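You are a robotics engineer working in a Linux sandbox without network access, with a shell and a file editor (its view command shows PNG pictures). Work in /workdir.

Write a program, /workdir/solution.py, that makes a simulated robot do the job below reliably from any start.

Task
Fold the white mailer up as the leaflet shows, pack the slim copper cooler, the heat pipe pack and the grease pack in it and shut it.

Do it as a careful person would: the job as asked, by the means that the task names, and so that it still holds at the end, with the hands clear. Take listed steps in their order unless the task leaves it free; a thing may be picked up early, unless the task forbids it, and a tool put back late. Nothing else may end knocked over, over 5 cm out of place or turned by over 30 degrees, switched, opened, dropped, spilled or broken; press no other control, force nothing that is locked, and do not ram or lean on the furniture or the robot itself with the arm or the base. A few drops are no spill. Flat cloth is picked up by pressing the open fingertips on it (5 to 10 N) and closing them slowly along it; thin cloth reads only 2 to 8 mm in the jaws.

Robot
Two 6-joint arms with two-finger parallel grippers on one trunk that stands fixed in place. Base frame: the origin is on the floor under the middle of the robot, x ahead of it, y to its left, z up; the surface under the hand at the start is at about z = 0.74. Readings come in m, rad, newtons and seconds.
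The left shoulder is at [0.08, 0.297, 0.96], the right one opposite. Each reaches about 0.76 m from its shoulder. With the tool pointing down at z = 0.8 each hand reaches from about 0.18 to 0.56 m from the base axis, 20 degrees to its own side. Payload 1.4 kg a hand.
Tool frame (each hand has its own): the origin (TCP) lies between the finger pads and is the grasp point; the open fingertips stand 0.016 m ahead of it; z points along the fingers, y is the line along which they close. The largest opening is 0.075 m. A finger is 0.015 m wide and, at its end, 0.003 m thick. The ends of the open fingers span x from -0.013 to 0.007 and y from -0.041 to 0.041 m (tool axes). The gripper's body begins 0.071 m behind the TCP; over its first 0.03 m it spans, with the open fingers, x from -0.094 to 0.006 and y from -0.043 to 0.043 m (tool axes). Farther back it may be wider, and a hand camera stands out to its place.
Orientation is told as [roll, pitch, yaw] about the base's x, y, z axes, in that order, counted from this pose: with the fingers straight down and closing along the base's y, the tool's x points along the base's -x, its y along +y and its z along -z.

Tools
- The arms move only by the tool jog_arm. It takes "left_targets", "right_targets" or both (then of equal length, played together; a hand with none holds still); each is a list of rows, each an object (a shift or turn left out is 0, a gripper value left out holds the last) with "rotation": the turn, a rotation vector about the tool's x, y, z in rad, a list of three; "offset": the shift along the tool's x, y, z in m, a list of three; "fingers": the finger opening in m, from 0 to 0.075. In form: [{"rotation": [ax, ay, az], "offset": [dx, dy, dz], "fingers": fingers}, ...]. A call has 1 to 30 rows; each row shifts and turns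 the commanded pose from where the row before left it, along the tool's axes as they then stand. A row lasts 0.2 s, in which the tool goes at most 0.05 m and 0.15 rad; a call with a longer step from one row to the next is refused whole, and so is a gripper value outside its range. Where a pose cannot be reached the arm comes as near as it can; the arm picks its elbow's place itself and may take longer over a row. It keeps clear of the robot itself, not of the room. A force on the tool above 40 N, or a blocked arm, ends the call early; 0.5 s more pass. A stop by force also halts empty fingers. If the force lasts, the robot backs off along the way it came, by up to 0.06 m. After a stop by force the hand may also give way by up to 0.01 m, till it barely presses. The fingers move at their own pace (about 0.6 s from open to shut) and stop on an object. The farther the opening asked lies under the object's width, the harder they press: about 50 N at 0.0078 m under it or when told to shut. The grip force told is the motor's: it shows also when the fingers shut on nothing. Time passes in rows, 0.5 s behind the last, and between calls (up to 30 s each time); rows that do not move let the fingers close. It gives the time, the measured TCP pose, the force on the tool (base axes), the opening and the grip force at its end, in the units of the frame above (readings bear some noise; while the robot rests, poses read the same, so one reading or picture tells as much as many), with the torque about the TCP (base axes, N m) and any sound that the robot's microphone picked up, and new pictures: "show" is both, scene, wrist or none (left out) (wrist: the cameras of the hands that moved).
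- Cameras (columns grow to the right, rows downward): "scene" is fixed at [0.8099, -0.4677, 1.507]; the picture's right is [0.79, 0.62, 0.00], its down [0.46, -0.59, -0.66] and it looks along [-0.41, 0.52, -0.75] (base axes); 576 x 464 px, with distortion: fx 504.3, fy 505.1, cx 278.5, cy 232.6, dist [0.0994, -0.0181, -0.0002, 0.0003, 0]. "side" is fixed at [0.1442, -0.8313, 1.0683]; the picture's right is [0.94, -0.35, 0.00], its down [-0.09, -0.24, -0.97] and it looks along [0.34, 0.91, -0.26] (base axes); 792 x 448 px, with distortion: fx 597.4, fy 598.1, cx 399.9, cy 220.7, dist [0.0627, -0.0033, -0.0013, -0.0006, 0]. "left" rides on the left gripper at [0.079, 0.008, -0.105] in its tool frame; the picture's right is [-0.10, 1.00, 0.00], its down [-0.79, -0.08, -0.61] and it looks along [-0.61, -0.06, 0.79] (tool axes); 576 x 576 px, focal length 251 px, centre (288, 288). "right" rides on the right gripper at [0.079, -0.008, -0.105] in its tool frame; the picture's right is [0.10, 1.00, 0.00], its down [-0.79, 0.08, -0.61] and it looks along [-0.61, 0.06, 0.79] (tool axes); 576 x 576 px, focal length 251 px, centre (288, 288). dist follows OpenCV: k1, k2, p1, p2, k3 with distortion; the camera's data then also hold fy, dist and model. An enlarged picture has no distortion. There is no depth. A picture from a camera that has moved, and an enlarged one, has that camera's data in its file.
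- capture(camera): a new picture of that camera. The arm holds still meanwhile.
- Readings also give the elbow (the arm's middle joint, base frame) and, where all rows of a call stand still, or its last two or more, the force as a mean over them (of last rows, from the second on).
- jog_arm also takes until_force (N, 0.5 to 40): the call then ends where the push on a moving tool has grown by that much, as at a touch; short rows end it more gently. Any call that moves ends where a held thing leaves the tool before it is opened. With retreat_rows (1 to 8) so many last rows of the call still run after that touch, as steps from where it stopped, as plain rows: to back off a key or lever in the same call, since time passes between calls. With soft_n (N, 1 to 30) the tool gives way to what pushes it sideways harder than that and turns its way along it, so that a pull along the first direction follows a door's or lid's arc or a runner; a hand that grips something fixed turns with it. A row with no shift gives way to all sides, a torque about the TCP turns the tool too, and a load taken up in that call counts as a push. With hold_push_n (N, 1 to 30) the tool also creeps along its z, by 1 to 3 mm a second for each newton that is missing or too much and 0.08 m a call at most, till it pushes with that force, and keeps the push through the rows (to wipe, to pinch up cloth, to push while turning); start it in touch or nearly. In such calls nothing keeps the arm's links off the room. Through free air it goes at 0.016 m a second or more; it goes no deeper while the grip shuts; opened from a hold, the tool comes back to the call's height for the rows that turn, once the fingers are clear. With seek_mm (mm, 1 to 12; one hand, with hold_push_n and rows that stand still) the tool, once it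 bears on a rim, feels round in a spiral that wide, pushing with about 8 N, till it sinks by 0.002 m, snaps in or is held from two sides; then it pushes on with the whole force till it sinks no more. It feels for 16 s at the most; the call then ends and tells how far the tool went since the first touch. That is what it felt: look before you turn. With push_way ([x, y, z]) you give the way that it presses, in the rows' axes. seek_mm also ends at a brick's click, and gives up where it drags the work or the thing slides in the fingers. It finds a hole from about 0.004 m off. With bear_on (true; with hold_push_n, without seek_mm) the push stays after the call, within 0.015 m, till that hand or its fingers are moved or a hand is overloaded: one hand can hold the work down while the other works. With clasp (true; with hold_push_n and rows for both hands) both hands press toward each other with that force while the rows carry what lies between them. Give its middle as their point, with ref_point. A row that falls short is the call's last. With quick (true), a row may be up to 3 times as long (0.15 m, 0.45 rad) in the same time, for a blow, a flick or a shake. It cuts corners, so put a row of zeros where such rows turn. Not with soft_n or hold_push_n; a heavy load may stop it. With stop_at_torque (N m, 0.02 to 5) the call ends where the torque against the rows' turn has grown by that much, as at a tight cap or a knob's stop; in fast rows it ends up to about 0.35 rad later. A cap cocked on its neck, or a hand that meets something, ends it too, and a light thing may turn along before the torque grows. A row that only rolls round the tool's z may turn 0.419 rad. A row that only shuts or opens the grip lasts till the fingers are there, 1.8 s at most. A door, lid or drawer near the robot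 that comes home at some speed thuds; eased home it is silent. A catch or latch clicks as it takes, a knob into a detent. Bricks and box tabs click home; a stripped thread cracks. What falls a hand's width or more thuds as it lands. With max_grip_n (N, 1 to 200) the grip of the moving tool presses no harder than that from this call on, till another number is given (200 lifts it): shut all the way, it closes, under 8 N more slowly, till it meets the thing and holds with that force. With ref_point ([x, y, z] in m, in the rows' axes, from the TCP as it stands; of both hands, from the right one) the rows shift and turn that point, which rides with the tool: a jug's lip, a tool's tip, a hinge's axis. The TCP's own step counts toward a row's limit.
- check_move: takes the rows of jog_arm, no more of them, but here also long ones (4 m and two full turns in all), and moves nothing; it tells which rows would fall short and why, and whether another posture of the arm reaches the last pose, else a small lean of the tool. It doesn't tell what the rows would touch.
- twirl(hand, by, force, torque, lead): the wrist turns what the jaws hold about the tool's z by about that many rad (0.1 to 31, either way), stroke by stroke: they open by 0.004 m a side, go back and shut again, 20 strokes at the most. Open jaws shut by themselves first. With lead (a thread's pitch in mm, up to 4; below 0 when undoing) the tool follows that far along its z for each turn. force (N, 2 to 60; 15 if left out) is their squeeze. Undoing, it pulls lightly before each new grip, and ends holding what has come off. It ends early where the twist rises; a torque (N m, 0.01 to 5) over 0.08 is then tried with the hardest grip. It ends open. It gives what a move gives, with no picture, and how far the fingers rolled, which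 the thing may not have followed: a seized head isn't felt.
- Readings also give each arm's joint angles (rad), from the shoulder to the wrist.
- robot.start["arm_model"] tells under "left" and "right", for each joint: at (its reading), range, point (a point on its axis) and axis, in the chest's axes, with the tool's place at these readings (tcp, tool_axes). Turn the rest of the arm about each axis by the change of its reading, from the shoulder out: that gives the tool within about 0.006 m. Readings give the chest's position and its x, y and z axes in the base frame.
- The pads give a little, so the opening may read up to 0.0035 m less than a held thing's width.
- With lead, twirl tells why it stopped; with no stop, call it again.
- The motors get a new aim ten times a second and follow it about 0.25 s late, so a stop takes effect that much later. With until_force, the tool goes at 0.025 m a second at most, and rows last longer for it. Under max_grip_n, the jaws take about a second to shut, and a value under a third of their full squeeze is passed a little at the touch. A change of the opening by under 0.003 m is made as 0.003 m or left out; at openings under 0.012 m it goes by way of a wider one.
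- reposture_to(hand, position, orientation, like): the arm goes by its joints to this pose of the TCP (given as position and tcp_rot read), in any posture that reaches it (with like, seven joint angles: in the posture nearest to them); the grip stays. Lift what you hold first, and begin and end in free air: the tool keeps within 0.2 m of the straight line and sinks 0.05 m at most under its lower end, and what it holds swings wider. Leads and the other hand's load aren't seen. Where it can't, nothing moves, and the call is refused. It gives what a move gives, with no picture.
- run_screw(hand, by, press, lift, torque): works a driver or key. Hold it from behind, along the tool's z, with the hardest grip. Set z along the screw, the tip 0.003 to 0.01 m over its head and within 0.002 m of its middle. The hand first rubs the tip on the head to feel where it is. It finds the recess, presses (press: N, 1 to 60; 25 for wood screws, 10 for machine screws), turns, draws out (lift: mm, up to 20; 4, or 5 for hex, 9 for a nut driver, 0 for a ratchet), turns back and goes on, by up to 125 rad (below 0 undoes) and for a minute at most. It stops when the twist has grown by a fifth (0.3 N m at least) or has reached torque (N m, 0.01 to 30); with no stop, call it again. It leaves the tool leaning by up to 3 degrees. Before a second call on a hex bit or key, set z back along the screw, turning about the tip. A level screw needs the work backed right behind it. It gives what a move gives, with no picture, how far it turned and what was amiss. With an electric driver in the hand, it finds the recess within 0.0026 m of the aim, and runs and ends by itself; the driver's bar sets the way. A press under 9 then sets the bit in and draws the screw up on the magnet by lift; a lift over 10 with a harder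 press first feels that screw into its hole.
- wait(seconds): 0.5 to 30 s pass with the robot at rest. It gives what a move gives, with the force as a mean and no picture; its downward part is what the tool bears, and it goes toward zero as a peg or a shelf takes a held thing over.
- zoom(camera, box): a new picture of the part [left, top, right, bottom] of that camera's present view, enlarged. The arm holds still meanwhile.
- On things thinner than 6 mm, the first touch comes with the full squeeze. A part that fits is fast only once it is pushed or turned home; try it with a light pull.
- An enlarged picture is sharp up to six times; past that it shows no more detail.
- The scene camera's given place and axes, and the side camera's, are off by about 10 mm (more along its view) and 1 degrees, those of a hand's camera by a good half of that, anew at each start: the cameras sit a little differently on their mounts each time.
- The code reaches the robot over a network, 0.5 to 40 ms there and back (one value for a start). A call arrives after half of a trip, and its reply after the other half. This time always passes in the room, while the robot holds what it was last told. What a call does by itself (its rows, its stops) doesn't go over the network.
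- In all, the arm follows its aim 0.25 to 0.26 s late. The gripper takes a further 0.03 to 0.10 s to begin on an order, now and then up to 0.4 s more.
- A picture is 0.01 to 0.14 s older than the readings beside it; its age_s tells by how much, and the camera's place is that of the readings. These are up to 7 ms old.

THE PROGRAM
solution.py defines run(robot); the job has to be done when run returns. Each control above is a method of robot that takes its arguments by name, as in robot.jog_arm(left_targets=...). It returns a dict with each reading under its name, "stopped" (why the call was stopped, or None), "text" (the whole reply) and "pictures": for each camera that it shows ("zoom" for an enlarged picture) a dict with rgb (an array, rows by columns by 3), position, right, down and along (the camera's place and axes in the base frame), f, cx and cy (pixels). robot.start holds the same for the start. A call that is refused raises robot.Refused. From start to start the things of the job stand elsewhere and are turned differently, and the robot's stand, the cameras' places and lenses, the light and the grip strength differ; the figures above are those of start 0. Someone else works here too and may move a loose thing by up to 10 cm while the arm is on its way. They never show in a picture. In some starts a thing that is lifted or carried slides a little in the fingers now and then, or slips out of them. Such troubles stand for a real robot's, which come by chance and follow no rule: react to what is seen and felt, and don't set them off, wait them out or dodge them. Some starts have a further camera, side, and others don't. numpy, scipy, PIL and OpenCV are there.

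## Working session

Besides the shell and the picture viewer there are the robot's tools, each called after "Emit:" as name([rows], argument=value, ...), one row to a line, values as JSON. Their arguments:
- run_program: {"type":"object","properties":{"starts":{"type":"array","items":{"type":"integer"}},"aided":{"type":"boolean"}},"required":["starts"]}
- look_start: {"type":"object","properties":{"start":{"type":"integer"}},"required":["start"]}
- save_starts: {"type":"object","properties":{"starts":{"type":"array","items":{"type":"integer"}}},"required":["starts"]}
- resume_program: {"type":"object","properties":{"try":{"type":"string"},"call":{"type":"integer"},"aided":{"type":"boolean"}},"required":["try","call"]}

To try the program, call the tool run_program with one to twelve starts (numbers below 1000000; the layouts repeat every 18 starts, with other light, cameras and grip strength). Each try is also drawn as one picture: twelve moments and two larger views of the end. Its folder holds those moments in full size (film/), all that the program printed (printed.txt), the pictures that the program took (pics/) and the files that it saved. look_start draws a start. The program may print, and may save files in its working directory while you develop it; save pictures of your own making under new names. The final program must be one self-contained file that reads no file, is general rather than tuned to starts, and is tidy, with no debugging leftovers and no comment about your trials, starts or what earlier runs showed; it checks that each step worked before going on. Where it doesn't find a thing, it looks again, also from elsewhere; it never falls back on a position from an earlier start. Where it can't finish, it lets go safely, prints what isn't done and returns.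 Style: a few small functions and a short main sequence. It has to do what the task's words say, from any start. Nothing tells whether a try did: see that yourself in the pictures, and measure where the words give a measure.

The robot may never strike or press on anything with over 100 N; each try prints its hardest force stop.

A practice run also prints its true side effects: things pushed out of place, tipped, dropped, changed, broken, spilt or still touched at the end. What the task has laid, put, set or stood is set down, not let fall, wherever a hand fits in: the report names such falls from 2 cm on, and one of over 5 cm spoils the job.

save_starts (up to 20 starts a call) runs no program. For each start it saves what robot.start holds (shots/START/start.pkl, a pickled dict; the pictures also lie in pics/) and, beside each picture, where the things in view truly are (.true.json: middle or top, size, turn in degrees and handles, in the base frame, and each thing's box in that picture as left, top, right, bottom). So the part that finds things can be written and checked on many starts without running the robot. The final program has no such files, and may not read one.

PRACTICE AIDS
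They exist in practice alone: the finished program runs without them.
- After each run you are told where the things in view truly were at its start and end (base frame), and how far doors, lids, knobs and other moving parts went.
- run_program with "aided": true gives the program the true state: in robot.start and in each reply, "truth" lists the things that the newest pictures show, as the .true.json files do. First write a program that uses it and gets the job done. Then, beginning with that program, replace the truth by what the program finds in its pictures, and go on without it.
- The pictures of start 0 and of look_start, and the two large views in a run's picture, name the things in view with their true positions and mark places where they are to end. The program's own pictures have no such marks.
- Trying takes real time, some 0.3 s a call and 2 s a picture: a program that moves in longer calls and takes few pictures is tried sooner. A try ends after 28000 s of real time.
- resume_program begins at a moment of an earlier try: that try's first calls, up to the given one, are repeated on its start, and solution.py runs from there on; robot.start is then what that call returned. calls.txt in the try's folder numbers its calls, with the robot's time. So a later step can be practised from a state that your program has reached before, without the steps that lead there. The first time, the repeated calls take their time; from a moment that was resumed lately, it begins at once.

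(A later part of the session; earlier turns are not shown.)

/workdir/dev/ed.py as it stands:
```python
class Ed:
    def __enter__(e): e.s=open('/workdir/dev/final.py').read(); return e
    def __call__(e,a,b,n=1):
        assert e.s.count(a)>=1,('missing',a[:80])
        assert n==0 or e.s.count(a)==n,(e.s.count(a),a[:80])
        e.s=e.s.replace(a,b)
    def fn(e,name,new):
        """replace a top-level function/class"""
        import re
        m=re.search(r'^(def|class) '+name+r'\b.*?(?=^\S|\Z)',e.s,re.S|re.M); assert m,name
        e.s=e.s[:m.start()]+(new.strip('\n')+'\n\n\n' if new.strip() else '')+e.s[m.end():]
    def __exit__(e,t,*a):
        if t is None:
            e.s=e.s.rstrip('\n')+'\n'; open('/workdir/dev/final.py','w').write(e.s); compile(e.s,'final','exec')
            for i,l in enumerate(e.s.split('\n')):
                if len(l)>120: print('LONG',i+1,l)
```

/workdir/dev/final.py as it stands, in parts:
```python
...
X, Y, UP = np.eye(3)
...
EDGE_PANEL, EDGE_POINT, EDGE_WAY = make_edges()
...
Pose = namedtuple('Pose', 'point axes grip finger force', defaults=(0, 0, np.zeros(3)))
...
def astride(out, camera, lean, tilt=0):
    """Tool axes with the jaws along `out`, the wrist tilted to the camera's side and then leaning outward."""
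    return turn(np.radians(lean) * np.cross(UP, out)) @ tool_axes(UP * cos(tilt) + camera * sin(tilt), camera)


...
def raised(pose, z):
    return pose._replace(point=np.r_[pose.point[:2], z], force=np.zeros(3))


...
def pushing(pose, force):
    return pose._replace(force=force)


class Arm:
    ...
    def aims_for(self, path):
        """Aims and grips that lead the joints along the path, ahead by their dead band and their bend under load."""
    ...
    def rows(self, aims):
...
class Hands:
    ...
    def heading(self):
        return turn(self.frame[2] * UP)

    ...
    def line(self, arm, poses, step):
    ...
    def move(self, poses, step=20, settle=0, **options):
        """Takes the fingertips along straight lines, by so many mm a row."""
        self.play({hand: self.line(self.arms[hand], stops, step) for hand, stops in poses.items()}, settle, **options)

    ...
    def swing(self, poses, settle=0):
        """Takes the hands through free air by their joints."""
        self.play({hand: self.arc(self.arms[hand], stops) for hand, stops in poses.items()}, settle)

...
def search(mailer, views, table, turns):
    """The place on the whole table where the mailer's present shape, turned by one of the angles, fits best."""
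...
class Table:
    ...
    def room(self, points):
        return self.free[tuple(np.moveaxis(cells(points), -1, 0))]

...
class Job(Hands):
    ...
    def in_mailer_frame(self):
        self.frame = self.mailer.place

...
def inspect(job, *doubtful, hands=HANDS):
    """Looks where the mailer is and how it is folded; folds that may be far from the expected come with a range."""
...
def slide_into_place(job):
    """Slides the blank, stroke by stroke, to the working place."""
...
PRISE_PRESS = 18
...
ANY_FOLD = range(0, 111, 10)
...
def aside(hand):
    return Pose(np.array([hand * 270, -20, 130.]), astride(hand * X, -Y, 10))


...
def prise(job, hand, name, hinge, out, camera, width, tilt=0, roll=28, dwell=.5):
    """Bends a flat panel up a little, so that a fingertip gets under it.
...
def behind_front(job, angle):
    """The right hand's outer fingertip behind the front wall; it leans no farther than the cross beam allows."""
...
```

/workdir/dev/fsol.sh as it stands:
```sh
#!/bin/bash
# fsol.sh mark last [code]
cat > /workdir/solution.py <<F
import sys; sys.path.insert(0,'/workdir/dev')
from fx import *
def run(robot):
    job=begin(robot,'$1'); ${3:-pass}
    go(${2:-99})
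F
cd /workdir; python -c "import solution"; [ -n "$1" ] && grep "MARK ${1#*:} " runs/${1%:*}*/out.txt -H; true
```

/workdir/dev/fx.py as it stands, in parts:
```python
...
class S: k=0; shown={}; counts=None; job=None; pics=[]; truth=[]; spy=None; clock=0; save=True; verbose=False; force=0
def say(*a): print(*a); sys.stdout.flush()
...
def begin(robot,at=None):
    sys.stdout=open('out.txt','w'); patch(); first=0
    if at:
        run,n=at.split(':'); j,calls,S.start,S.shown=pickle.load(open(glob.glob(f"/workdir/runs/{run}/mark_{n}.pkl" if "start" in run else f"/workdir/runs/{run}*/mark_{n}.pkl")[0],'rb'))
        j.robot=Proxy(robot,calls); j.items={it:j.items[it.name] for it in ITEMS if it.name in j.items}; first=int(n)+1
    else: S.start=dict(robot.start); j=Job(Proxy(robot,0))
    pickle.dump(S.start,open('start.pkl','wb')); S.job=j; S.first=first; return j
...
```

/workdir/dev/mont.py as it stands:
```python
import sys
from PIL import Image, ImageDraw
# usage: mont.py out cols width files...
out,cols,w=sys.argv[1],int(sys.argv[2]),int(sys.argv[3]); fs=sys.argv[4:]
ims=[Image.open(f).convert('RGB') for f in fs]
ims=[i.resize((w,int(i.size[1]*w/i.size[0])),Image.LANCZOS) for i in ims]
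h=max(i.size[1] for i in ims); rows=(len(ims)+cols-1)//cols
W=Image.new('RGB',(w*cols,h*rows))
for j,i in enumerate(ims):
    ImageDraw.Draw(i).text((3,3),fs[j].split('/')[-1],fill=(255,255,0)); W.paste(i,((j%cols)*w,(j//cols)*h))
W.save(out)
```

```bash
cd /workdir/dev; sed -n '1255,1257p;1267p' final.py; grep "MARK 4" ../runs/138_start1037/out.txt; grep -h "survey" ../runs/1[0-3][0-9]_start{29,11,1019,1037}/out.txt 2>/dev/null | cut -c1-120; grep -h -m1 TROUBLE ../runs/138_start1042/out.txt ../runs/138_start1037/out.txt; python mont.py /workdir/pics/m.png 2 700 $(ls ../runs/138_start1037/film/*.png | tail -2)
```

```text
    job.move({hand: [raised(over(8), 13)]}, settle=2)
    job.move({hand: [raised(over(8), 4), over(8), over(6.5), over(lean)]}, 8)
    moment = arm.moment
    job.move({hand: rolled}, 6)
--- MARK 4 call 493 t 472 F 20 cpu 56 (loosen the left side)
 n01 t=87 survey at [ -78.1  396.3 -174.9] err [-4.1  2.3  0.1]  c=73 edge 176.0
 n03 t=324 survey at [  0.6 350.   -1.3] err [-4.4  4.   0.7]  c=82 edge 176.0
 n01 t=41 survey at [ -78.   396.9 -174.9] err [-4.   2.9  0.1]  c=84 edge 176.0
 n03 t=285 survey at [  0.  348.1  -1.4] err [-4.   3.1  0.6]  c=100 edge 176.0
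 n01 t=46 survey at [ -78.3  396.3 -174.9] err [-4.3  2.3  0.1]  c=82 edge 176.0
 n03 t=268 survey at [  2.7 345.5  -1.2] err [-4.3  3.5 -0.2]  c=101 edge 176.0
   TROUBLE ('stopped in row 16 (right hand): the force on the tool passed its limit at 40 N (the readings are from after the stop); the commanded pose is now the measured one',) <fold_front_wall:1346 work_at:1226 attempt:1147 action:1340 prise:1267 after_stop:438>
   TROUBLE ("right hand would fall short: row 6, 7, 8 (row 6: the arm would meet the robot's body; short by 0.007 m and 0.017 rad; another posture of the arm reaches the last pose)",) <fold_front_wall:1346 work_at:1226 attempt:1147 action:1340 prise:1256>
```

View /workdir/pics/m.png

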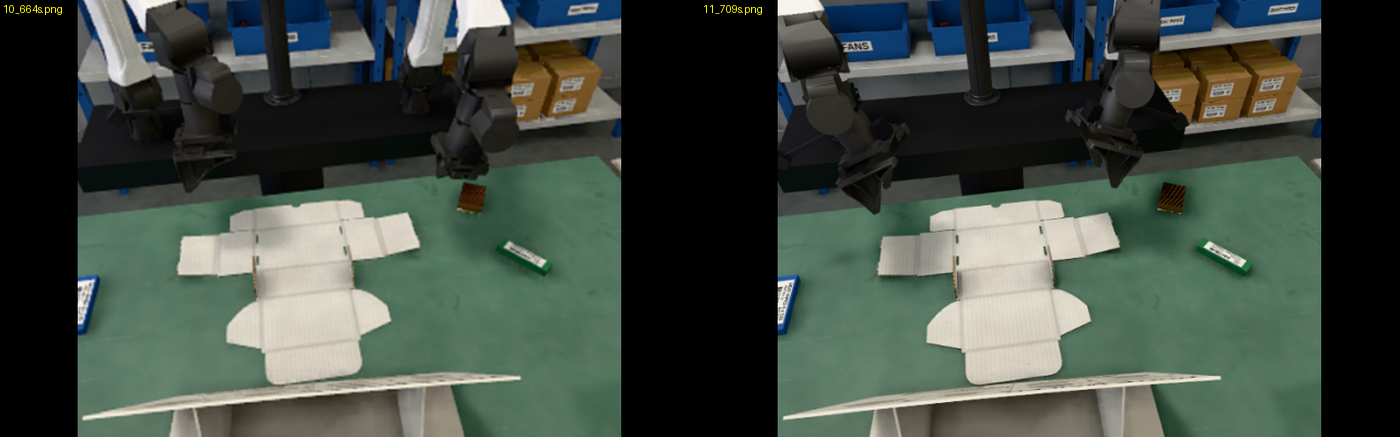

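```bash
cd /workdir/dev; cat > /workdir/solution.py <<'E'
import sys,copy,re; sys.path.insert(0,'/workdir/dev')
from fx import *
def run(robot):
    job=begin(robot,'138_start1037:4'); job.in_mailer_frame(); arm=job.arms[1]; y0=job.mailer.place[1]
    def over(lean,tilt=0,x=70,press=18): return Pose(np.array([x,-56.5-33.75,1]),astride(-Y,X,lean,tilt),75,force=-press*UP)
    job.swing({1:[raised(over(4),90)],-1:[aside(-1)]})
    def short(poses,last=1):
        a=copy.deepcopy(arm); worst=0
        for q,g in a.aims_for(job.line(a,poses,12))[-last::max(1,last//6)]:
            t=robot.check_move(right_targets=arm.rows([(q,75)]))['text']
            if 'every row' not in t: worst=max(worst,1,1000*float(re.search(r'short by ([\d.]+)',t)[1]))
        return int(worst)
    Ys=(334,338,342,346,350,354)
    def row(label,f,last=1):
        out=[]
        for y in Ys: job.mailer.place[1]=y; out.append(short(f(),last))
        say(label,out)
    say(Ys)
    for lean,tilt,x,press in [(8,0,70,18),(5,0,70,18),(3,0,70,18),(0,0,70,18),(8,0,70,8),(8,0,70,0),(5,0,70,8),(8,15,70,18),(5,15,70,18),(8,-15,70,18),(5,-15,70,18),(5,0,30,18)]:
        row((lean,tilt,x,press),lambda:[raised(over(lean+1,tilt,x),13),raised(over(lean+1,tilt,x),4),over(lean,tilt,x,press)])
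    for ang in (0,15,24,36,50,68,90):
        row(('front',ang),lambda:[raised(behind_front(job,max(0,ang-10)),40),behind_front(job,max(0,ang-10)),behind_front(job,ang)])
E
cp final.py old/final_138.py
```

```text
(no output)
```

Emit:
resume_program(try="138_start1037", call=493, aided=true)

```text
start 1037: the program ran to its end; ended at 478 s after 116 calls; force stops 0; side effects: none; picture: runs/139_start1037/film.png
truly, at the start (base frame, m): white mailer middle [0.394, 0.074, 0.741], turned 95.0 degrees; slim copper cooler middle [0.273, 0.38, 0.748], turned -28.0 degrees; white mailer inside top [0.39, 0.074, 0.743], turned 95.0 degrees; heat pipe pack middle [0.391, -0.262, 0.748], turned 59.0 degrees; grease pack middle [0.455, 0.414, 0.748], turned 38.0 degrees; white mailer left back ear middle [0.315, -0.048, 0.741], turned to 0.0 degrees (shut 90.0, open 0.0); white mailer left lid wing middle [0.224, -0.048, 0.741], turned to 0.0 degrees (shut 90.0, open 0.0); white mailer back wall middle [0.303, 0.066, 0.741], turned to -0.0 degrees (shut 90.0, open 0.0); white mailer lid middle [0.215, 0.059, 0.741], turned to -0.0 degrees (shut 90.0, open 0.0); white mailer left outer wall middle [0.405, -0.053, 0.741], turned to -0.0 degrees (shut 90.0, open 0.0); white mailer right inner wall middle [0.376, 0.275, 0.741], turned to 0.0 degrees (shut 90.0, open 0.0); white mailer right back ear middle [0.295, 0.181, 0.741], turned to 0.0 degrees (shut 90.0, open 0.0); white mailer right wall top middle [0.38, 0.239, 0.741], turned to 0.0 degrees (shut 90.0, open 0.0); white mailer left wall top middle [0.408, -0.09, 0.741], turned to 0.0 degrees (shut 90.0, open 0.0); white mailer tuck flap middle [0.13, 0.052, 0.741], turned to -0.0 degrees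 (shut 90.0, open 0.0); white mailer right outer wall middle [0.383, 0.201, 0.741], turned to -0.0 degrees (shut 90.0, open 0.0)
truly, at the end (base frame, m): white mailer middle [0.343, -0.007, 0.742], turned -92.0 degrees; slim copper cooler middle [0.273, 0.38, 0.748], turned -28.0 degrees; white mailer inside top [0.347, -0.007, 0.743], turned -92.0 degrees; heat pipe pack middle [0.422, -0.402, 0.748], turned 0.0 degrees; grease pack middle [0.455, 0.414, 0.748], turned 38.0 degrees; white mailer right front ear middle [0.251, -0.12, 0.742], turned to 0.0 degrees (shut 90.0, open 0.0); white mailer front wall middle [0.253, -0.005, 0.742], turned to 0.0 degrees (shut 90.0, open 0.0); white mailer right outer wall middle [0.339, -0.134, 0.742], turned to 0.0 degrees (shut 90.0, open 0.0); white mailer left inner wall middle [0.348, 0.194, 0.746], turned to 8.1 degrees (shut 90.0, open 0.0); white mailer right wall top middle [0.338, -0.172, 0.742], turned to -0.0 degrees (shut 90.0, open 0.0); white mailer left wall top middle [0.347, 0.158, 0.742], turned to 0.1 degrees (shut 90.0, open 0.0); white mailer right inner wall middle [0.337, -0.208, 0.746], turned to 8.0 degrees (shut 90.0, open 0.0); white mailer right back ear middle [0.43, -0.099, 0.767], turned to 91.3 degrees (shut 90.0, open 0.0); white mailer left outer wall middle [0.346, 0.121, 0.742], turned to -0.0 degrees (shut 90.0, open 0.0); white mailer left front ear middle [0.257, 0.11, 0.742], turned to 0.0 degrees (shut 90.0, open 0.0); white mailer back wall middle [0.433, -0.009, 0.742], turned to -0.0 degrees (shut 90.0, open 0.0)
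truly, parts that move: white mailer left back ear turns from 90 (shut) to 0 (open) degrees: 0 at the start, 0 to 158.1 on the way, 92.1 at the end; white mailer left lid wing turns from 90 (shut) to 0 (open) degrees: 0 at the start, 0 to 0 on the way, 0 at the end; white mailer back wall turns from 90 (shut) to 0 (open) degrees: -0 at the start, -0 to -0 on the way, -0 at the end; white mailer lid turns from 90 (shut) to 0 (open) degrees: -0 at the start, -0 to -0 on the way, 0 at the end; white mailer left outer wall turns from 90 (shut) to 0 (open) degrees: -0 at the start, -0.1 to -0 on the way, -0 at the end; white mailer right inner wall turns from 90 (shut) to 0 (open) degrees: 0 at the start, 0 to 26 on the way, 8 at the end; white mailer right back ear turns from 90 (shut) to 0 (open) degrees: 0 at the start, 0 to 157 on the way, 91.3 at the end; white mailer right wall top turns from 90 (shut) to 0 (open) degrees: 0 at the start, -0.1 to 5.5 on the way, -0 at the end
```

```bash
cd /workdir/runs; d=$(ls -d 1[3-9][0-9]_* | tail -1); echo $d; cut -c1-200 $d/out.txt; cat $d/printed.txt | tail -5
```

```text
139_start1037
(334, 338, 342, 346, 350, 354)
(8, 0, 70, 18) [60, 53, 44, 34, 15, 0]
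(5, 0, 70, 18) [49, 40, 24, 0, 0, 0]
(3, 0, 70, 18) [39, 24, 0, 0, 0, 0]
(0, 0, 70, 18) [16, 0, 0, 0, 0, 0]
(8, 0, 70, 8) [31, 16, 0, 0, 0, 0]
(8, 0, 70, 0) [0, 0, 0, 0, 0, 0]
(5, 0, 70, 8) [13, 0, 0, 0, 0, 0]
(8, 15, 70, 18) [83, 78, 72, 66, 60, 50]
(5, 15, 70, 18) [76, 70, 62, 55, 46, 31]
(8, -15, 70, 18) [47, 35, 0, 0, 0, 0]
(5, -15, 70, 18) [29, 0, 0, 0, 0, 0]
(5, 0, 30, 18) [50, 37, 21, 0, 0, 0]
('front', 0) [0, 0, 0, 0, 0, 0]
('front', 15) [0, 0, 0, 0, 0, 0]
('front', 24) [0, 0, 0, 0, 0, 0]
('front', 36) [0, 0, 0, 0, 0, 0]
('front', 50) [0, 0, 0, 0, 0, 0]
('front', 68) [0, 0, 0, 0, 0, 0]
('front', 90) [0, 0, 0, 0, 0, 0]
```

```bash
cd /workdir/dev; cat > /tmp/a.py <<'E'
from ed import *
with Ed() as e:
    e("""PRISE_PRESS = 18
""","""# The press at the outset and at the end of a prise's approach; near the cross beam there is room only for lighter ones.
PRISE_PRESSES = [(18, 18), (6, 18), (5, 15), (4, 12), (3, 9)]
""")
    e("""        return Pose(hinge + width / 2 * out + UP, astride(out, camera, lean, tilt), grip, force=-PRISE_PRESS * UP)

    arm, crease, lean = job.arms[hand], job.heading() @ np.cross(UP, out), 5
""","""        return Pose(hinge + width / 2 * out + UP, astride(out, camera, lean, tilt), grip, force=-press * UP)

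    arm, crease, lean, press = job.arms[hand], job.heading() @ np.cross(UP, out), 5, 0
""")
    e("""    job.move({hand: [raised(over(8), 4), over(8), over(6.5), over(lean)]}, 8)
""","""    for first, press in PRISE_PRESSES:
        with suppress(Trouble):
            job.move({hand: [raised(over(8), 4), pushing(over(8), -first * UP), over(lean)]}, 8)
            break
""")
E
python - < /tmp/a.py; grep -n "PRISE_PRESS" final.py; sed -n '/^def prise/,/^def overfold/p' final.py | head -32
```

```text
1218:PRISE_PRESSES = [(18, 18), (6, 18), (5, 15), (4, 12), (3, 9)]
1257:    for first, press in PRISE_PRESSES:
def prise(job, hand, name, hinge, out, camera, width, tilt=0, roll=28, dwell=.5):
    """Bends a flat panel up a little, so that a fingertip gets under it.

    One fingertip presses at the crease, the other catches the free edge, and the hand rolls over the first one.
    """
    def over(lean, grip=width + 7.5):
        return Pose(hinge + width / 2 * out + UP, astride(out, camera, lean, tilt), grip, force=-press * UP)

    arm, crease, lean, press = job.arms[hand], job.heading() @ np.cross(UP, out), 5, 0
    job.swing({hand: [raised(over(8), 60)], -hand: [aside(-hand)]})
    job.move({hand: [raised(over(8), 13)]}, settle=2)
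    for first, press in PRISE_PRESSES:
        with suppress(Trouble):
            job.move({hand: [raised(over(8), 4), pushing(over(8), -first * UP), over(lean)]}, 8)
            break
    moment = arm.moment
    if posed(hinge + (width + 4) * out, job.mailer.place)[1] > job.table.edge:
        for lean in np.arange(3.2, -2.5, -.6):
            job.move({hand: [over(lean)]}, 6)
            if (arm.moment - moment) @ crease > 10 * width:
                break
    shut = over(lean - .5, width - 28)
    job.move({hand: [shut]}, max_grip_n=PRISE_GRIP)
    pin = pushing(job.here(hand, -outer_finger(shut.axes, out, arm.width)), shut.force)
    rolled = [pin._replace(axes=astride(out, camera, -angle, tilt)) for angle in range(0, roll + 1, 2)]
    job.move({hand: rolled}, 6)
    job.wait(dwell)
    held, wide = arm.width > shut.grip + 3, over(0).grip
    loose = raised(rolled[-1], job.here(hand, pin.finger).point[2] + 1 if held else 7)
    job.move({hand: [loose, loose, gripping(loose, wide), gripping(shifted(loose, 3 * UP), wide)]}, 24)
    job.move({hand: [raised(loose, z)._replace(grip=wide, axes=astride(out, camera, lean, tilt))
                     for z, lean in ((40, -20), (105, 0))]}, 30, max_grip_n=200)
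```

```bash
cd /workdir/dev; cat > /tmp/a.py <<'E'
from ed import *
with Ed() as e:
    e("""        with suppress(Trouble):
            job.move({hand: [raised(over(8), 4), pushing(over(8), -first * UP), over(lean)]}, 8)
            break
""","""        pressed = [pushing(over(angle), -force * UP) for angle, force in np.linspace((8, first), (lean, press), 3)]
        with suppress(Trouble):
            job.move({hand: [raised(over(8), 4), *pressed]}, 8)
            break
""")
    e("""# The press at the outset and at the end of a prise's approach; near the cross beam there is room only for lighter ones.""",
      """# The first and the last press of a prise's approach. Near the cross beam, the arm has room only for light ones.""")
E
python - < /tmp/a.py; ./fsol.sh "138_start1037:4" 99
```

```text
runs/138_start1037/out.txt:--- MARK 4 call 493 t 472 F 20 cpu 56 (loosen the left side)
```

Emit:
resume_program(try="138_start1037", call=493, aided=true)

```text
start 1037: the program ran to its end; ended at 706 s after 226 calls; force stops 0; side effects: none; picture: runs/140_start1037/film.png
truly, at the start (base frame, m): white mailer middle [0.394, 0.074, 0.741], turned 95.0 degrees; slim copper cooler middle [0.273, 0.38, 0.748], turned -28.0 degrees; white mailer inside top [0.39, 0.074, 0.743], turned 95.0 degrees; heat pipe pack middle [0.391, -0.262, 0.748], turned 59.0 degrees; grease pack middle [0.455, 0.414, 0.748], turned 38.0 degrees; white mailer left back ear middle [0.315, -0.048, 0.741], turned to 0.0 degrees (shut 90.0, open 0.0); white mailer left lid wing middle [0.224, -0.048, 0.741], turned to 0.0 degrees (shut 90.0, open 0.0); white mailer back wall middle [0.303, 0.066, 0.741], turned to -0.0 degrees (shut 90.0, open 0.0); white mailer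 lid middle [0.215, 0.059, 0.741], turned to -0.0 degrees (shut 90.0, open 0.0); white mailer left outer wall middle [0.405, -0.053, 0.741], turned to -0.0 degrees (shut 90.0, open 0.0); white mailer right inner wall middle [0.376, 0.275, 0.741], turned to 0.0 degrees (shut 90.0, open 0.0); white mailer right back ear middle [0.295, 0.181, 0.741], turned to 0.0 degrees (shut 90.0, open 0.0); white mailer right wall top middle [0.38, 0.239, 0.741], turned to 0.0 degrees (shut 90.0, open 0.0); white mailer left wall top middle [0.408, -0.09, 0.741], turned to 0.0 degrees (shut 90.0, open 0.0); white mailer tuck flap middle [0.13, 0.052, 0.741], turned to -0.0 degrees (shut 90.0, open 0.0); white mailer right outer wall middle [0.383, 0.201, 0.741], turned to -0.0 degrees (shut 90.0, open 0.0)
truly, at the end (base frame, m): white mailer middle [0.33, -0.011, 0.742], turned -94.0 degrees; slim copper cooler middle [0.273, 0.38, 0.748], turned -28.0 degrees; white mailer inside top [0.334, -0.012, 0.743], turned -94.0 degrees; heat pipe pack middle [0.422, -0.402, 0.748], turned 0.0 degrees; grease pack middle [0.455, 0.414, 0.748], turned 38.0 degrees; white mailer left inner wall middle [0.343, 0.19, 0.746], turned to 8.1 degrees (shut 90.0, open 0.0); white mailer right inner wall middle [0.317, -0.212, 0.746], turned to 8.0 degrees (shut 90.0, open 0.0); white mailer left wall top middle [0.341, 0.153, 0.742], turned to 0.1 degrees (shut 90.0, open 0.0); white mailer right wall top middle [0.319, -0.176, 0.742], turned to -0.0 degrees (shut 90.0, open 0.0); white mailer right outer wall middle [0.322, -0.139, 0.742], turned to 0.1 degrees (shut 90.0, open 0.0); white mailer left outer wall middle [0.338, 0.116, 0.742], turned to 0.0 degrees (shut 90.0, open 0.0); white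 mailer right back ear middle [0.413, -0.106, 0.767], turned to 91.3 degrees (shut 90.0, open 0.0); white mailer left back ear middle [0.425, 0.072, 0.767], turned to 92.0 degrees (shut 90.0, open 0.0); white mailer left front ear middle [0.249, 0.109, 0.743], turned to 0.0 degrees (shut 90.0, open 0.0); white mailer right front ear middle [0.234, -0.12, 0.743], turned to 0.0 degrees (shut 90.0, open 0.0); white mailer right lid wing middle [0.502, -0.13, 0.742], turned to 0.0 degrees (shut 90.0, open 0.0)
truly, parts that move: white mailer left back ear turns from 90 (shut) to 0 (open) degrees: 0 at the start, 0 to 92.1 on the way, 92 at the end; white mailer left lid wing turns from 90 (shut) to 0 (open) degrees: 0 at the start, 0 to 0 on the way, 0 at the end; white mailer back wall turns from 90 (shut) to 0 (open) degrees: -0 at the start, -0.5 to -0 on the way, -0.1 at the end; white mailer lid turns from 90 (shut) to 0 (open) degrees: -0 at the start, -0 to -0 on the way, -0 at the end; white mailer left outer wall turns from 90 (shut) to 0 (open) degrees: -0 at the start, -0 to -0 on the way, 0 at the end; white mailer right inner wall turns from 90 (shut) to 0 (open) degrees: 0 at the start, 0 to 8 on the way, 8 at the end; white mailer right back ear turns from 90 (shut) to 0 (open) degrees: 0 at the start, 0 to 91.3 on the way, 91.3 at the end; white mailer right wall top turns from 90 (shut) to 0 (open) degrees: 0 at the start, 0 to 0 on the way, -0 at the end
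```

```bash
cd /workdir/runs; d=$(ls -d 1[3-9][0-9]_* | tail -1); echo $d; cut -c1-170 $d/out.txt | grep -v "find\|SOUND\|left the tool"; cp ../dev/final.py ../solution.py
```

```text
140_start1037
   TROUBLE ("right hand would fall short: row 6, 7, 8 (row 6: the arm would meet the robot's body; short by 0.007 m and 0.017 rad; another posture of the arm reaches the 
 n01 t=506 inspect at [  6.3 337.7  -3.1] err [-3.7  3.7 -0.1]  c=174
   TROUBLE ("right hand would fall short: row 3, 4, 5, 6, 7, 8 (row 3: the arm would meet the robot's body; short by 0.009 m and 0.035 rad; no clear posture reaches the l
   TROUBLE ("right hand would fall short: row 3, 4, 5, 6 (row 3: the arm would meet the robot's body; short by 0.007 m and 0.035 rad; no clear posture reaches the last po
   TROUBLE ("right hand would fall short: row 3, 4 (row 3: the arm would meet the robot's body; short by 0.007 m and 0.035 rad; no clear posture reaches the last pose fro
   TROUBLE ("right hand would fall short: row 3, 4 (row 3: the arm would meet the robot's body; short by 0.006 m and 0.017 rad; no clear posture reaches the last pose fro
   TROUBLE ("right hand would fall short: row 3 (row 3: the arm would meet the robot's body; short by 0.01 m and 0.035 rad; another posture of the arm reaches the last po
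 n02 t=547 inspect at [  7.1 333.6  -3.5] err [-3.9  3.6  0.5]  c=173
   TROUBLE ("right hand would fall short: row 1, 2 (row 1: the arm would meet the robot's body; short by 0.008 m and 0.017 rad; no clear posture reaches the last pose fro
 n03 t=573 inspect at [  6.9 333.9  -3.4] err [-4.1  3.9  0.6]  c=174
   TROUBLE ("right hand would fall short: row 1, 2 (row 1: the arm would meet the robot's body; short by 0.006 m and 0.0 rad; no clear posture reaches the last pose from 
 n04 t=600 inspect at [  7.  333.9  -3.4] err [-4.   3.9  0.6]  c=174
   TROUBLE ("right hand would fall short: row 2, 3 (row 2: the arm would meet the robot's body; short by 0.012 m and 0.0 rad; no clear posture reaches the last pose from 
 n05 t=626 inspect at [  7.1 333.6  -3.4] err [-3.9  3.6  0.6]  c=173
   TROUBLE ("right hand would fall short: row 2, 3 (row 2: the arm would meet the robot's body; short by 0.009 m and 0.0 rad; no clear posture reaches the last pose from 
 n06 t=653 inspect at [  7.  333.8  -3.4] err [-4.   3.8  0.6]  c=174
   TROUBLE ("right hand would fall short: row 1 (row 1: the arm would meet the robot's body; short by 0.014 m and 0.017 rad; no clear posture reaches the last pose from h
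 n07 t=679 inspect at [  7.  333.9  -3.4] err [-4.   3.9  0.6]  c=175
   TROUBLE ("right hand would fall short: row 1, 2 (row 1: the arm would meet the robot's body; short by 0.004 m and 0.0 rad; no clear posture reaches the last pose from 
 n08 t=706 inspect at [  6.8 333.6  -3.4] err [-4.2  3.6  0.6]  c=173
   TROUBLE ('the card would not stay folded',) <fold_front_wall:1351 work_at:1235>
FAILED fold the front wall Trouble('the card would not stay folded') ['fold_front_wall:1351', 'work_at:1235']
```

```bash
cd /workdir/dev; cat > /workdir/solution.py <<'E'
import sys; sys.path.insert(0,'/workdir/dev')
from fx import *
def run(robot):
    job=begin(robot,'138_start1037:4'); S.verbose=True
    prise(job, 1, 'front', np.array([70, -56.5, 0]), -Y, X, 67.5, roll=30, dwell=4)
    S.verbose=False; inspect(job,{'front':ANY_FOLD})
    job.work_place[1]=354; slide_into_place(job); job.in_mailer_frame(); inspect(job); S.verbose=True
    prise(job, 1, 'front', np.array([70, -56.5, 0]), -Y, X, 67.5, roll=30, dwell=4)
    S.verbose=False; inspect(job,{'front':ANY_FOLD})
    say([(y,job.table.room(EDGE_POINT+y*Y).min()) for y in range(340,366,4)])
E
```

```text
(no output)
```

Emit:
resume_program(try="138_start1037", call=493, aided=true)

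```text
start 1037: the program ran to its end; ended at 606 s after 136 calls; force stops 0; side effects: none; picture: runs/141_start1037/film.png
truly, at the start (base frame, m): white mailer middle [0.394, 0.074, 0.741], turned 95.0 degrees; slim copper cooler middle [0.273, 0.38, 0.748], turned -28.0 degrees; white mailer inside top [0.39, 0.074, 0.743], turned 95.0 degrees; heat pipe pack middle [0.391, -0.262, 0.748], turned 59.0 degrees; grease pack middle [0.455, 0.414, 0.748], turned 38.0 degrees; white mailer left back ear middle [0.315, -0.048, 0.741], turned to 0.0 degrees (shut 90.0, open 0.0); white mailer left lid wing middle [0.224, -0.048, 0.741], turned to 0.0 degrees (shut 90.0, open 0.0); white mailer back wall middle [0.303, 0.066, 0.741], turned to -0.0 degrees (shut 90.0, open 0.0); white mailer lid middle [0.215, 0.059, 0.741], turned to -0.0 degrees (shut 90.0, open 0.0); white mailer left outer wall middle [0.405, -0.053, 0.741], turned to -0.0 degrees (shut 90.0, open 0.0); white mailer right inner wall middle [0.376, 0.275, 0.741], turned to 0.0 degrees (shut 90.0, open 0.0); white mailer right back ear middle [0.295, 0.181, 0.741], turned to 0.0 degrees (shut 90.0, open 0.0); white mailer right wall top middle [0.38, 0.239, 0.741], turned to 0.0 degrees (shut 90.0, open 0.0); white mailer left wall top middle [0.408, -0.09, 0.741], turned to 0.0 degrees (shut 90.0, open 0.0); white mailer tuck flap middle [0.13, 0.052, 0.741], turned to -0.0 degrees (shut 90.0, open 0.0); white mailer right outer wall middle [0.383, 0.201, 0.741], turned to -0.0 degrees (shut 90.0, open 0.0)
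truly, at the end (base frame, m): white mailer middle [0.358, -0.002, 0.742], turned -90.0 degrees; slim copper cooler middle [0.273, 0.38, 0.748], turned -28.0 degrees; white mailer inside top [0.362, -0.002, 0.743], turned -90.0 degrees; heat pipe pack middle [0.422, -0.402, 0.748], turned 0.0 degrees; grease pack middle [0.455, 0.414, 0.748], turned 38.0 degrees; white mailer left inner wall middle [0.358, 0.199, 0.746], turned to 8.1 degrees (shut 90.0, open 0.0); white mailer right inner wall middle [0.357, -0.203, 0.746], turned to 8.0 degrees (shut 90.0, open 0.0); white mailer left wall top middle [0.358, 0.163, 0.742], turned to 0.1 degrees (shut 90.0, open 0.0); white mailer right wall top middle [0.357, -0.167, 0.742], turned to -0.0 degrees (shut 90.0, open 0.0); white mailer left outer wall middle [0.358, 0.126, 0.742], turned to 0.0 degrees (shut 90.0, open 0.0); white mailer right outer wall middle [0.357, -0.129, 0.742], turned to 0.0 degrees (shut 90.0, open 0.0); white mailer left front ear middle [0.27, 0.113, 0.751], turned to -0.3 degrees (shut 90.0, open 0.0); white mailer right front ear middle [0.27, -0.117, 0.751], turned to 0.0 degrees (shut 90.0, open 0.0); white mailer left back ear middle [0.447, 0.087, 0.767], turned to 92.0 degrees (shut 90.0, open 0.0); white mailer right back ear middle [0.446, -0.092, 0.767], turned to 91.3 degrees (shut 90.0, open 0.0); white mailer front wall middle [0.269, -0.002, 0.751], turned to 17.1 degrees (shut 90.0, open 0.0)
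truly, parts that move: white mailer left back ear turns from 90 (shut) to 0 (open) degrees: 0 at the start, 0 to 92.1 on the way, 92 at the end; white mailer left lid wing turns from 90 (shut) to 0 (open) degrees: 0 at the start, 0 to 0 on the way, 0 at the end; white mailer back wall turns from 90 (shut) to 0 (open) degrees: -0 at the start, -0.9 to -0 on the way, 0 at the end; white mailer lid turns from 90 (shut) to 0 (open) degrees: -0 at the start, -0 to -0 on the way, 0 at the end; white mailer left outer wall turns from 90 (shut) to 0 (open) degrees: -0 at the start, -0 to 0.1 on the way, 0 at the end; white mailer right inner wall turns from 90 (shut) to 0 (open) degrees: 0 at the start, 0 to 8 on the way, 8 at the end; white mailer right back ear turns from 90 (shut) to 0 (open) degrees: 0 at the start, 0 to 91.3 on the way, 91.3 at the end; white mailer right wall top turns from 90 (shut) to 0 (open) degrees: 0 at the start, 0 to 0 on the way, -0 at the end
```

```bash
cd /workdir/runs; d=$(ls -d 1[3-9][0-9]_* | tail -1); echo $d; cut -c1-170 $d/out.txt | sed 's/  */ /g' | grep -v "find\|SOUND\|left the tool"; cp ../dev/final.py ../solution.py
```

```text
141_start1037
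 R [ 70. -90. 13.] e [-0.7 0.7 -0.4] F [-2. 0. -3.] w 74.7 M [-120. -80. -110.] rot [0.1 0.1 0.1] <prise:1256>
 TROUBLE ("right hand would fall short: row 6, 7, 8 (row 6: the arm would meet the robot's body; short by 0.007 m and 0.017 rad; another posture of the arm reaches the 
 R [ 70. -90. 1.] e [ 3.8 -3.3 -0.1] F [ 3. 0. 20.] w 74.1 M [-620. 270. -190.] rot [-1.5 -0.8 0.4] <prise:1260>
 R [ 70. -90. 1.] e [ 3.6 -3.2 -1.2] F [ 3. -1. 19.] w 74.4 M [-530. 280. -170.] rot [-1.3 -0.6 0.4] <prise:1265>
 R [ 70. -90. 1.] e [ 3.4 -2.9 -1.5] F [ 2. -1. 19.] w 74.4 M [-280. 220. -160.] rot [-1.1 -0.6 0.6] <prise:1265>
 R [ 70. -90. 1.] e [ 3.6 -2.4 -1.1] F [ 3. -4. 19.] w 74.4 M [720. 260. 30.] rot [-0.7 -0.9 0.4] <prise:1265>
 R [ 70. -90. 1.] e [ 3.7 -1.2 -1.2] F [ 2. -5. 20.] w 67.8 M [640. 300. -60.] rot [-0. -1.1 0.6] <prise:1269>
 R [ 73. -58. 1.] e [ 0.7 -0.2 -2.7] F [-2. 0. 16.] w 48.6 M [460. 120. 50.] rot [-0.8 -0.1 0.3] <prise:1272>
 R [ 73. -58. 10.] e [-0.9 -0.4 -0.2] F [-3. 3. -5.] w 74.7 M [130. 70. 20.] rot [-0.7 0.1 -1.1] <prise:1276>
 R [ 73. -58. 105.] e [1.2 0.3 1.6] F [-4. 5. 0.] w 74.7 M [-180. -30. 80.] rot [-0.3 0.1 -0.2] <prise:1277>
 slid at [ -4.3 358.8 0.3] err [-14.3 25.8 3.3] F=6/6 [187 180]
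 slid at [ -1.2 359.2 -0.1] err [-3.2 1.2 -0.1] [185 181]
 slid at [ -3.3 358.3 0. ] err [-5.3 0.3 0. ] [189 179]
 R [ 70. -90. 13.] e [ 1.9 0.1 -0.2] F [ 6. -5. 1.] w 75.0 M [-30. 160. -70.] rot [-0.1 -0.3 0. ] <prise:1256>
 R [ 70. -90. 1.] e [ 5. -4.3 -0.5] F [ 2. -1. 21.] w 74.7 M [-610. 290. -190.] rot [-1.8 -0.8 0.2] <prise:1260>
 R [ 70. -90. 1.] e [ 4.7 -3.4 -1.4] F [ 1. -1. 19.] w 74.7 M [-410. 250. -160.] rot [-1.7 -0.8 0.2] <prise:1265>
 R [ 70. -90. 1.] e [ 4.7 -3.5 -1.4] F [ 2. -4. 20.] w 74.7 M [130. 240. -80.] rot [-1.2 -0.9 0.3] <prise:1265>
 R [ 70. -90. 1.] e [ 5.1 -2.6 -1.5] F [ 1. -3. 20.] w 67.2 M [620. 230. 0.] rot [-0.7 -1.3 0.4] <prise:1269>
 R [ 75. -59. 0.] e [-0.6 1.4 1.9] F [ 0. -3. 17.] w 63.9 M [810. 110. 10.] rot [-0.1 0.1 0.2] <prise:1272>
 R [ 75. -59. 6.] e [ 0.9 -1.5 1.7] F [-4. 4. -4.] w 75.0 M [ 90. -20. 100.] rot [-0.9 -0.3 -0.6] <prise:1276>
 R [ 75. -59. 105.] e [ 1.5 -0.6 2.2] F [-5. 5. 1.] w 75.0 M [-160. -10. 80.] rot [-0.4 -0.1 -0.3] <prise:1277>
[(340, np.float32(16.0)), (344, np.float32(12.0)), (348, np.float32(8.0)), (352, np.float32(4.0)), (356, np.float32(0.0)), (360, np.float32(0.0)), (364, np.float32(0.0))]
```

```bash
cd /workdir/dev; wc -l final.py; grep -n "def \|^class " final.py
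```

```text
1700 final.py
22:class Trouble(Exception):
28:def sin(degrees):
32:def cos(degrees):
36:def length(vectors):
40:def unit(vector):
44:def wrapped(angle):
48:def turn(vector):
52:def turn_of(matrix):
56:def from_base(points):
60:def posed(points, place):
64:def gap(points, others):
68:def legs(stops, stride):
73:def grid(centre, half, cell, z=0):
83:def make_panels():
85:    def whole(half):
111:def make_panel_map():
119:def make_edges():
138:def panel_at(points):
143:class Mailer:
146:    def __init__(self):
151:    def __getitem__(self, name):
154:    def __setitem__(self, name, fold):
157:    def lock(self, *names, fold=90):
162:    def frames(self):
172:    def folded(self, points, panels):
176:    def hit(self, eye, rays):
204:def tool_axes(wrist, camera):
211:def astride(out, camera, lean, tilt=0):
216:def fingertip(finger):
220:def outer_finger(axes, out, grip):
224:def raised(pose, z):
228:def shifted(pose, by):
232:def drawn_back(pose, by):
236:def gripping(pose, grip):
240:def pushing(pose, force):
244:class Arm:
247:    def __init__(self, name, start):
263:    def read(self, reply):
270:    def relax(self):
273:    def camera(self):
276:    def chain(self, joints):
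286:    def levers(self, joints, point):
291:    def true(self, joints):
298:    def solve(self, tcp, axes, joints):
311:    def posture(self, tcp, axes):
320:    def aims_for(self, path):
329:    def correction(self):
335:    def stride(self, start, end):
340:    def row_counts(self, aims):
344:    def divided(self, aims, counts):
348:    def rows(self, aims):
358:def reached(joints, miss):
364:class Hands:
367:    def __init__(self, robot):
373:    def take(self, reply):
378:    def wait(self, seconds):
381:    def heading(self):
384:    def here(self, hand, finger=0):
390:    def target(self, pose):
394:    def send(self, aims, **options):
420:    def aim_anew(self, arm):
427:    def after_stop(self, stop, moving):
440:    def play(self, paths, settle, **options):
453:    def line(self, arm, poses, step):
469:    def move(self, poses, step=20, settle=0, **options):
473:    def arc(self, arm, poses):
483:    def swing(self, poses, settle=0):
487:    def lacking(self, hand, pose, loose):
494:    def track(self, stages, step=10, gain=.9, loose=np.zeros(3), most_lag=np.inf):
516:def sample(image, pixels):
521:def cells(points):
526:def hue_of(rgb):
531:def cast_of(views):
537:class View:
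540:    def __init__(self, arm, picture):
555:    def pose(self):
559:    def pixels(self, points, pose=None):
564:    def rays(self, pixels):
568:    def silhouette(self, mailer, reach):
584:    def outline(self, mailer, reach):
602:def fingertip_misses(views):
616:def descend(terms, unknowns):
640:def fit(mailer, views, reaches, folds=False, tips=()):
657:def evidence(view, table, pixels, floor):
663:def search(mailer, views, table, turns):
680:def locate(mailer, views, table, turns):
690:def scan(mailer, views, table, ranges):
698:    def score(folds):
709:def from_above(views, feature, points, depth=0):
728:def oblong(size, angle, cell):
733:def tinted(item, view):
737:def item_maps(item, views, points):
747:def find_item(item, views, centre=(0, 470), half=(600, 250), top=ITEM_HEIGHT):
764:def item_outline(item, place):
768:class Table:
771:    def __init__(self, views, mailer, items):
782:    def room(self, points):
785:    def is_bare(self, points):
789:    def working_place(self):
791:        def cost(y):
816:def look_pose(hand, x, y, z, lean, tilt, roll):
820:class Job(Hands):
823:    def __init__(self, robot):
828:    def in_table_frame(self):
831:    def in_mailer_frame(self):
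834:    def look(self, hands):
842:    def rise(self, hands=HANDS):
847:    def tour(self, looks, hands=HANDS):
857:    def withdraw(self):
870:    def can_take(self, hand, *poses):
882:def survey(job):
897:def inspect(job, *doubtful, hands=HANDS):
919:def about(middle, angle):
924:def between(start, end, share):
929:def travel(start, end):
933:def sweep(places):
938:def route(table, start, goal):
951:def pressing(job, hand, point):
958:def stroke(job, tracks, press):
971:def press_tracks(job, places):
973:    def suits(hand, track):
978:    def merit(pair):
988:def stroke_toward(job, aim, lost):
1002:def is_in_place(job, slack):
1007:def slide_into_place(job):
1022:def arrange(job):
1038:def holding(place, lean, grip=0, floor=0):
1044:def resting(hand):
1048:def holds(job, hand, item):
1052:def seek(job, item):
1056:def choose_grasp(job, item):
1065:def draw_nearer(job, item):
1074:def lies_still(job, hand, item, pose):
1088:def lift(job, hand, item, pose):
1102:def pick(job, item):
1118:def set_down(job, hand, item, pose, height):
1130:def break_off(job):
1144:def attempt(job, action, *arguments):
1154:def spare_place(job, item, hand, lean, swept):
1156:    def cost(place):
1169:def clear_way(job):
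1184:def is_packed(job, item, floor):
1191:def lay_in(job, item, floor):
1203:def pack(job, item):
1224:def work_at(job, name, enough, action, *doubtful):
1238:def aside(hand):
1242:def on_base(hand, x, y, lean, tilt, press=12):
1246:def prise(job, hand, name, hinge, out, camera, width, tilt=0, roll=28, dwell=.5):
1251:    def over(lean, grip=width + 7.5):
1282:def overfold(job, hand, behind, stops, hold, away, height=60):
1302:def fold_back_ear(job, side):
1305:    def behind(angle):
1311:    def action():
1321:def loosen_side(job, side):
1326:def behind_front(job, angle):
1342:def fold_front_wall(job):
1343:    def action():
1354:def right_front_wall(job):
1356:    def behind(angle):
1359:    def action():
1367:def fold_front_ear(job, side):
1368:    def behind(angle):
1377:    def action():
1387:def pinch(job, hand, pose):
1394:def on_back_ear(side, angle, slant, grip=0, press=0):
1401:def let_go(job, hand):
1407:def raise_back_wall(job):
1431:def rolling(side, x, z, lean, grip, push_out=0, push_up=0):
1438:def swinging_up(side, angle):
1446:def gathering(side, angle, grip=75):
1453:def bending_over(side, angle):
1461:def bending_down(side, angle):
1468:def on_side(side, z, grip=0, press=0):
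1472:def seat(job, side):
1487:def swing_up(job, side):
1498:def gather_up(job, side):
1505:def roll(job, side):
1512:def steady_for(job, side):
1523:def fold_side(job, side):
1524:    def action():
1549:def along(fold):
1554:def on_rim(side, x=80, lean=55, tilt=15):
1558:def hold_rim(job, hand, rim, others=()):
1565:def leave_rim(job, hand, rim):
1569:def on_wing(side, fold, grip=0, lid=4):
1575:def fold_wing(job, side):
1577:    def action():
1597:def on_flap(lid, flap, grip=0):
1604:def fold_flap(job):
1606:    def bend(stops, step):
1609:    def action():
1627:def hooking(lid, flap, gap=0, push=0, slack=0):
1639:def on_lid(lid, grip=70, lean=8, press=0, gap=0):
1644:def tuck_in(job):
1658:def shut(job):
1659:    def action():
1692:def run(robot):
```

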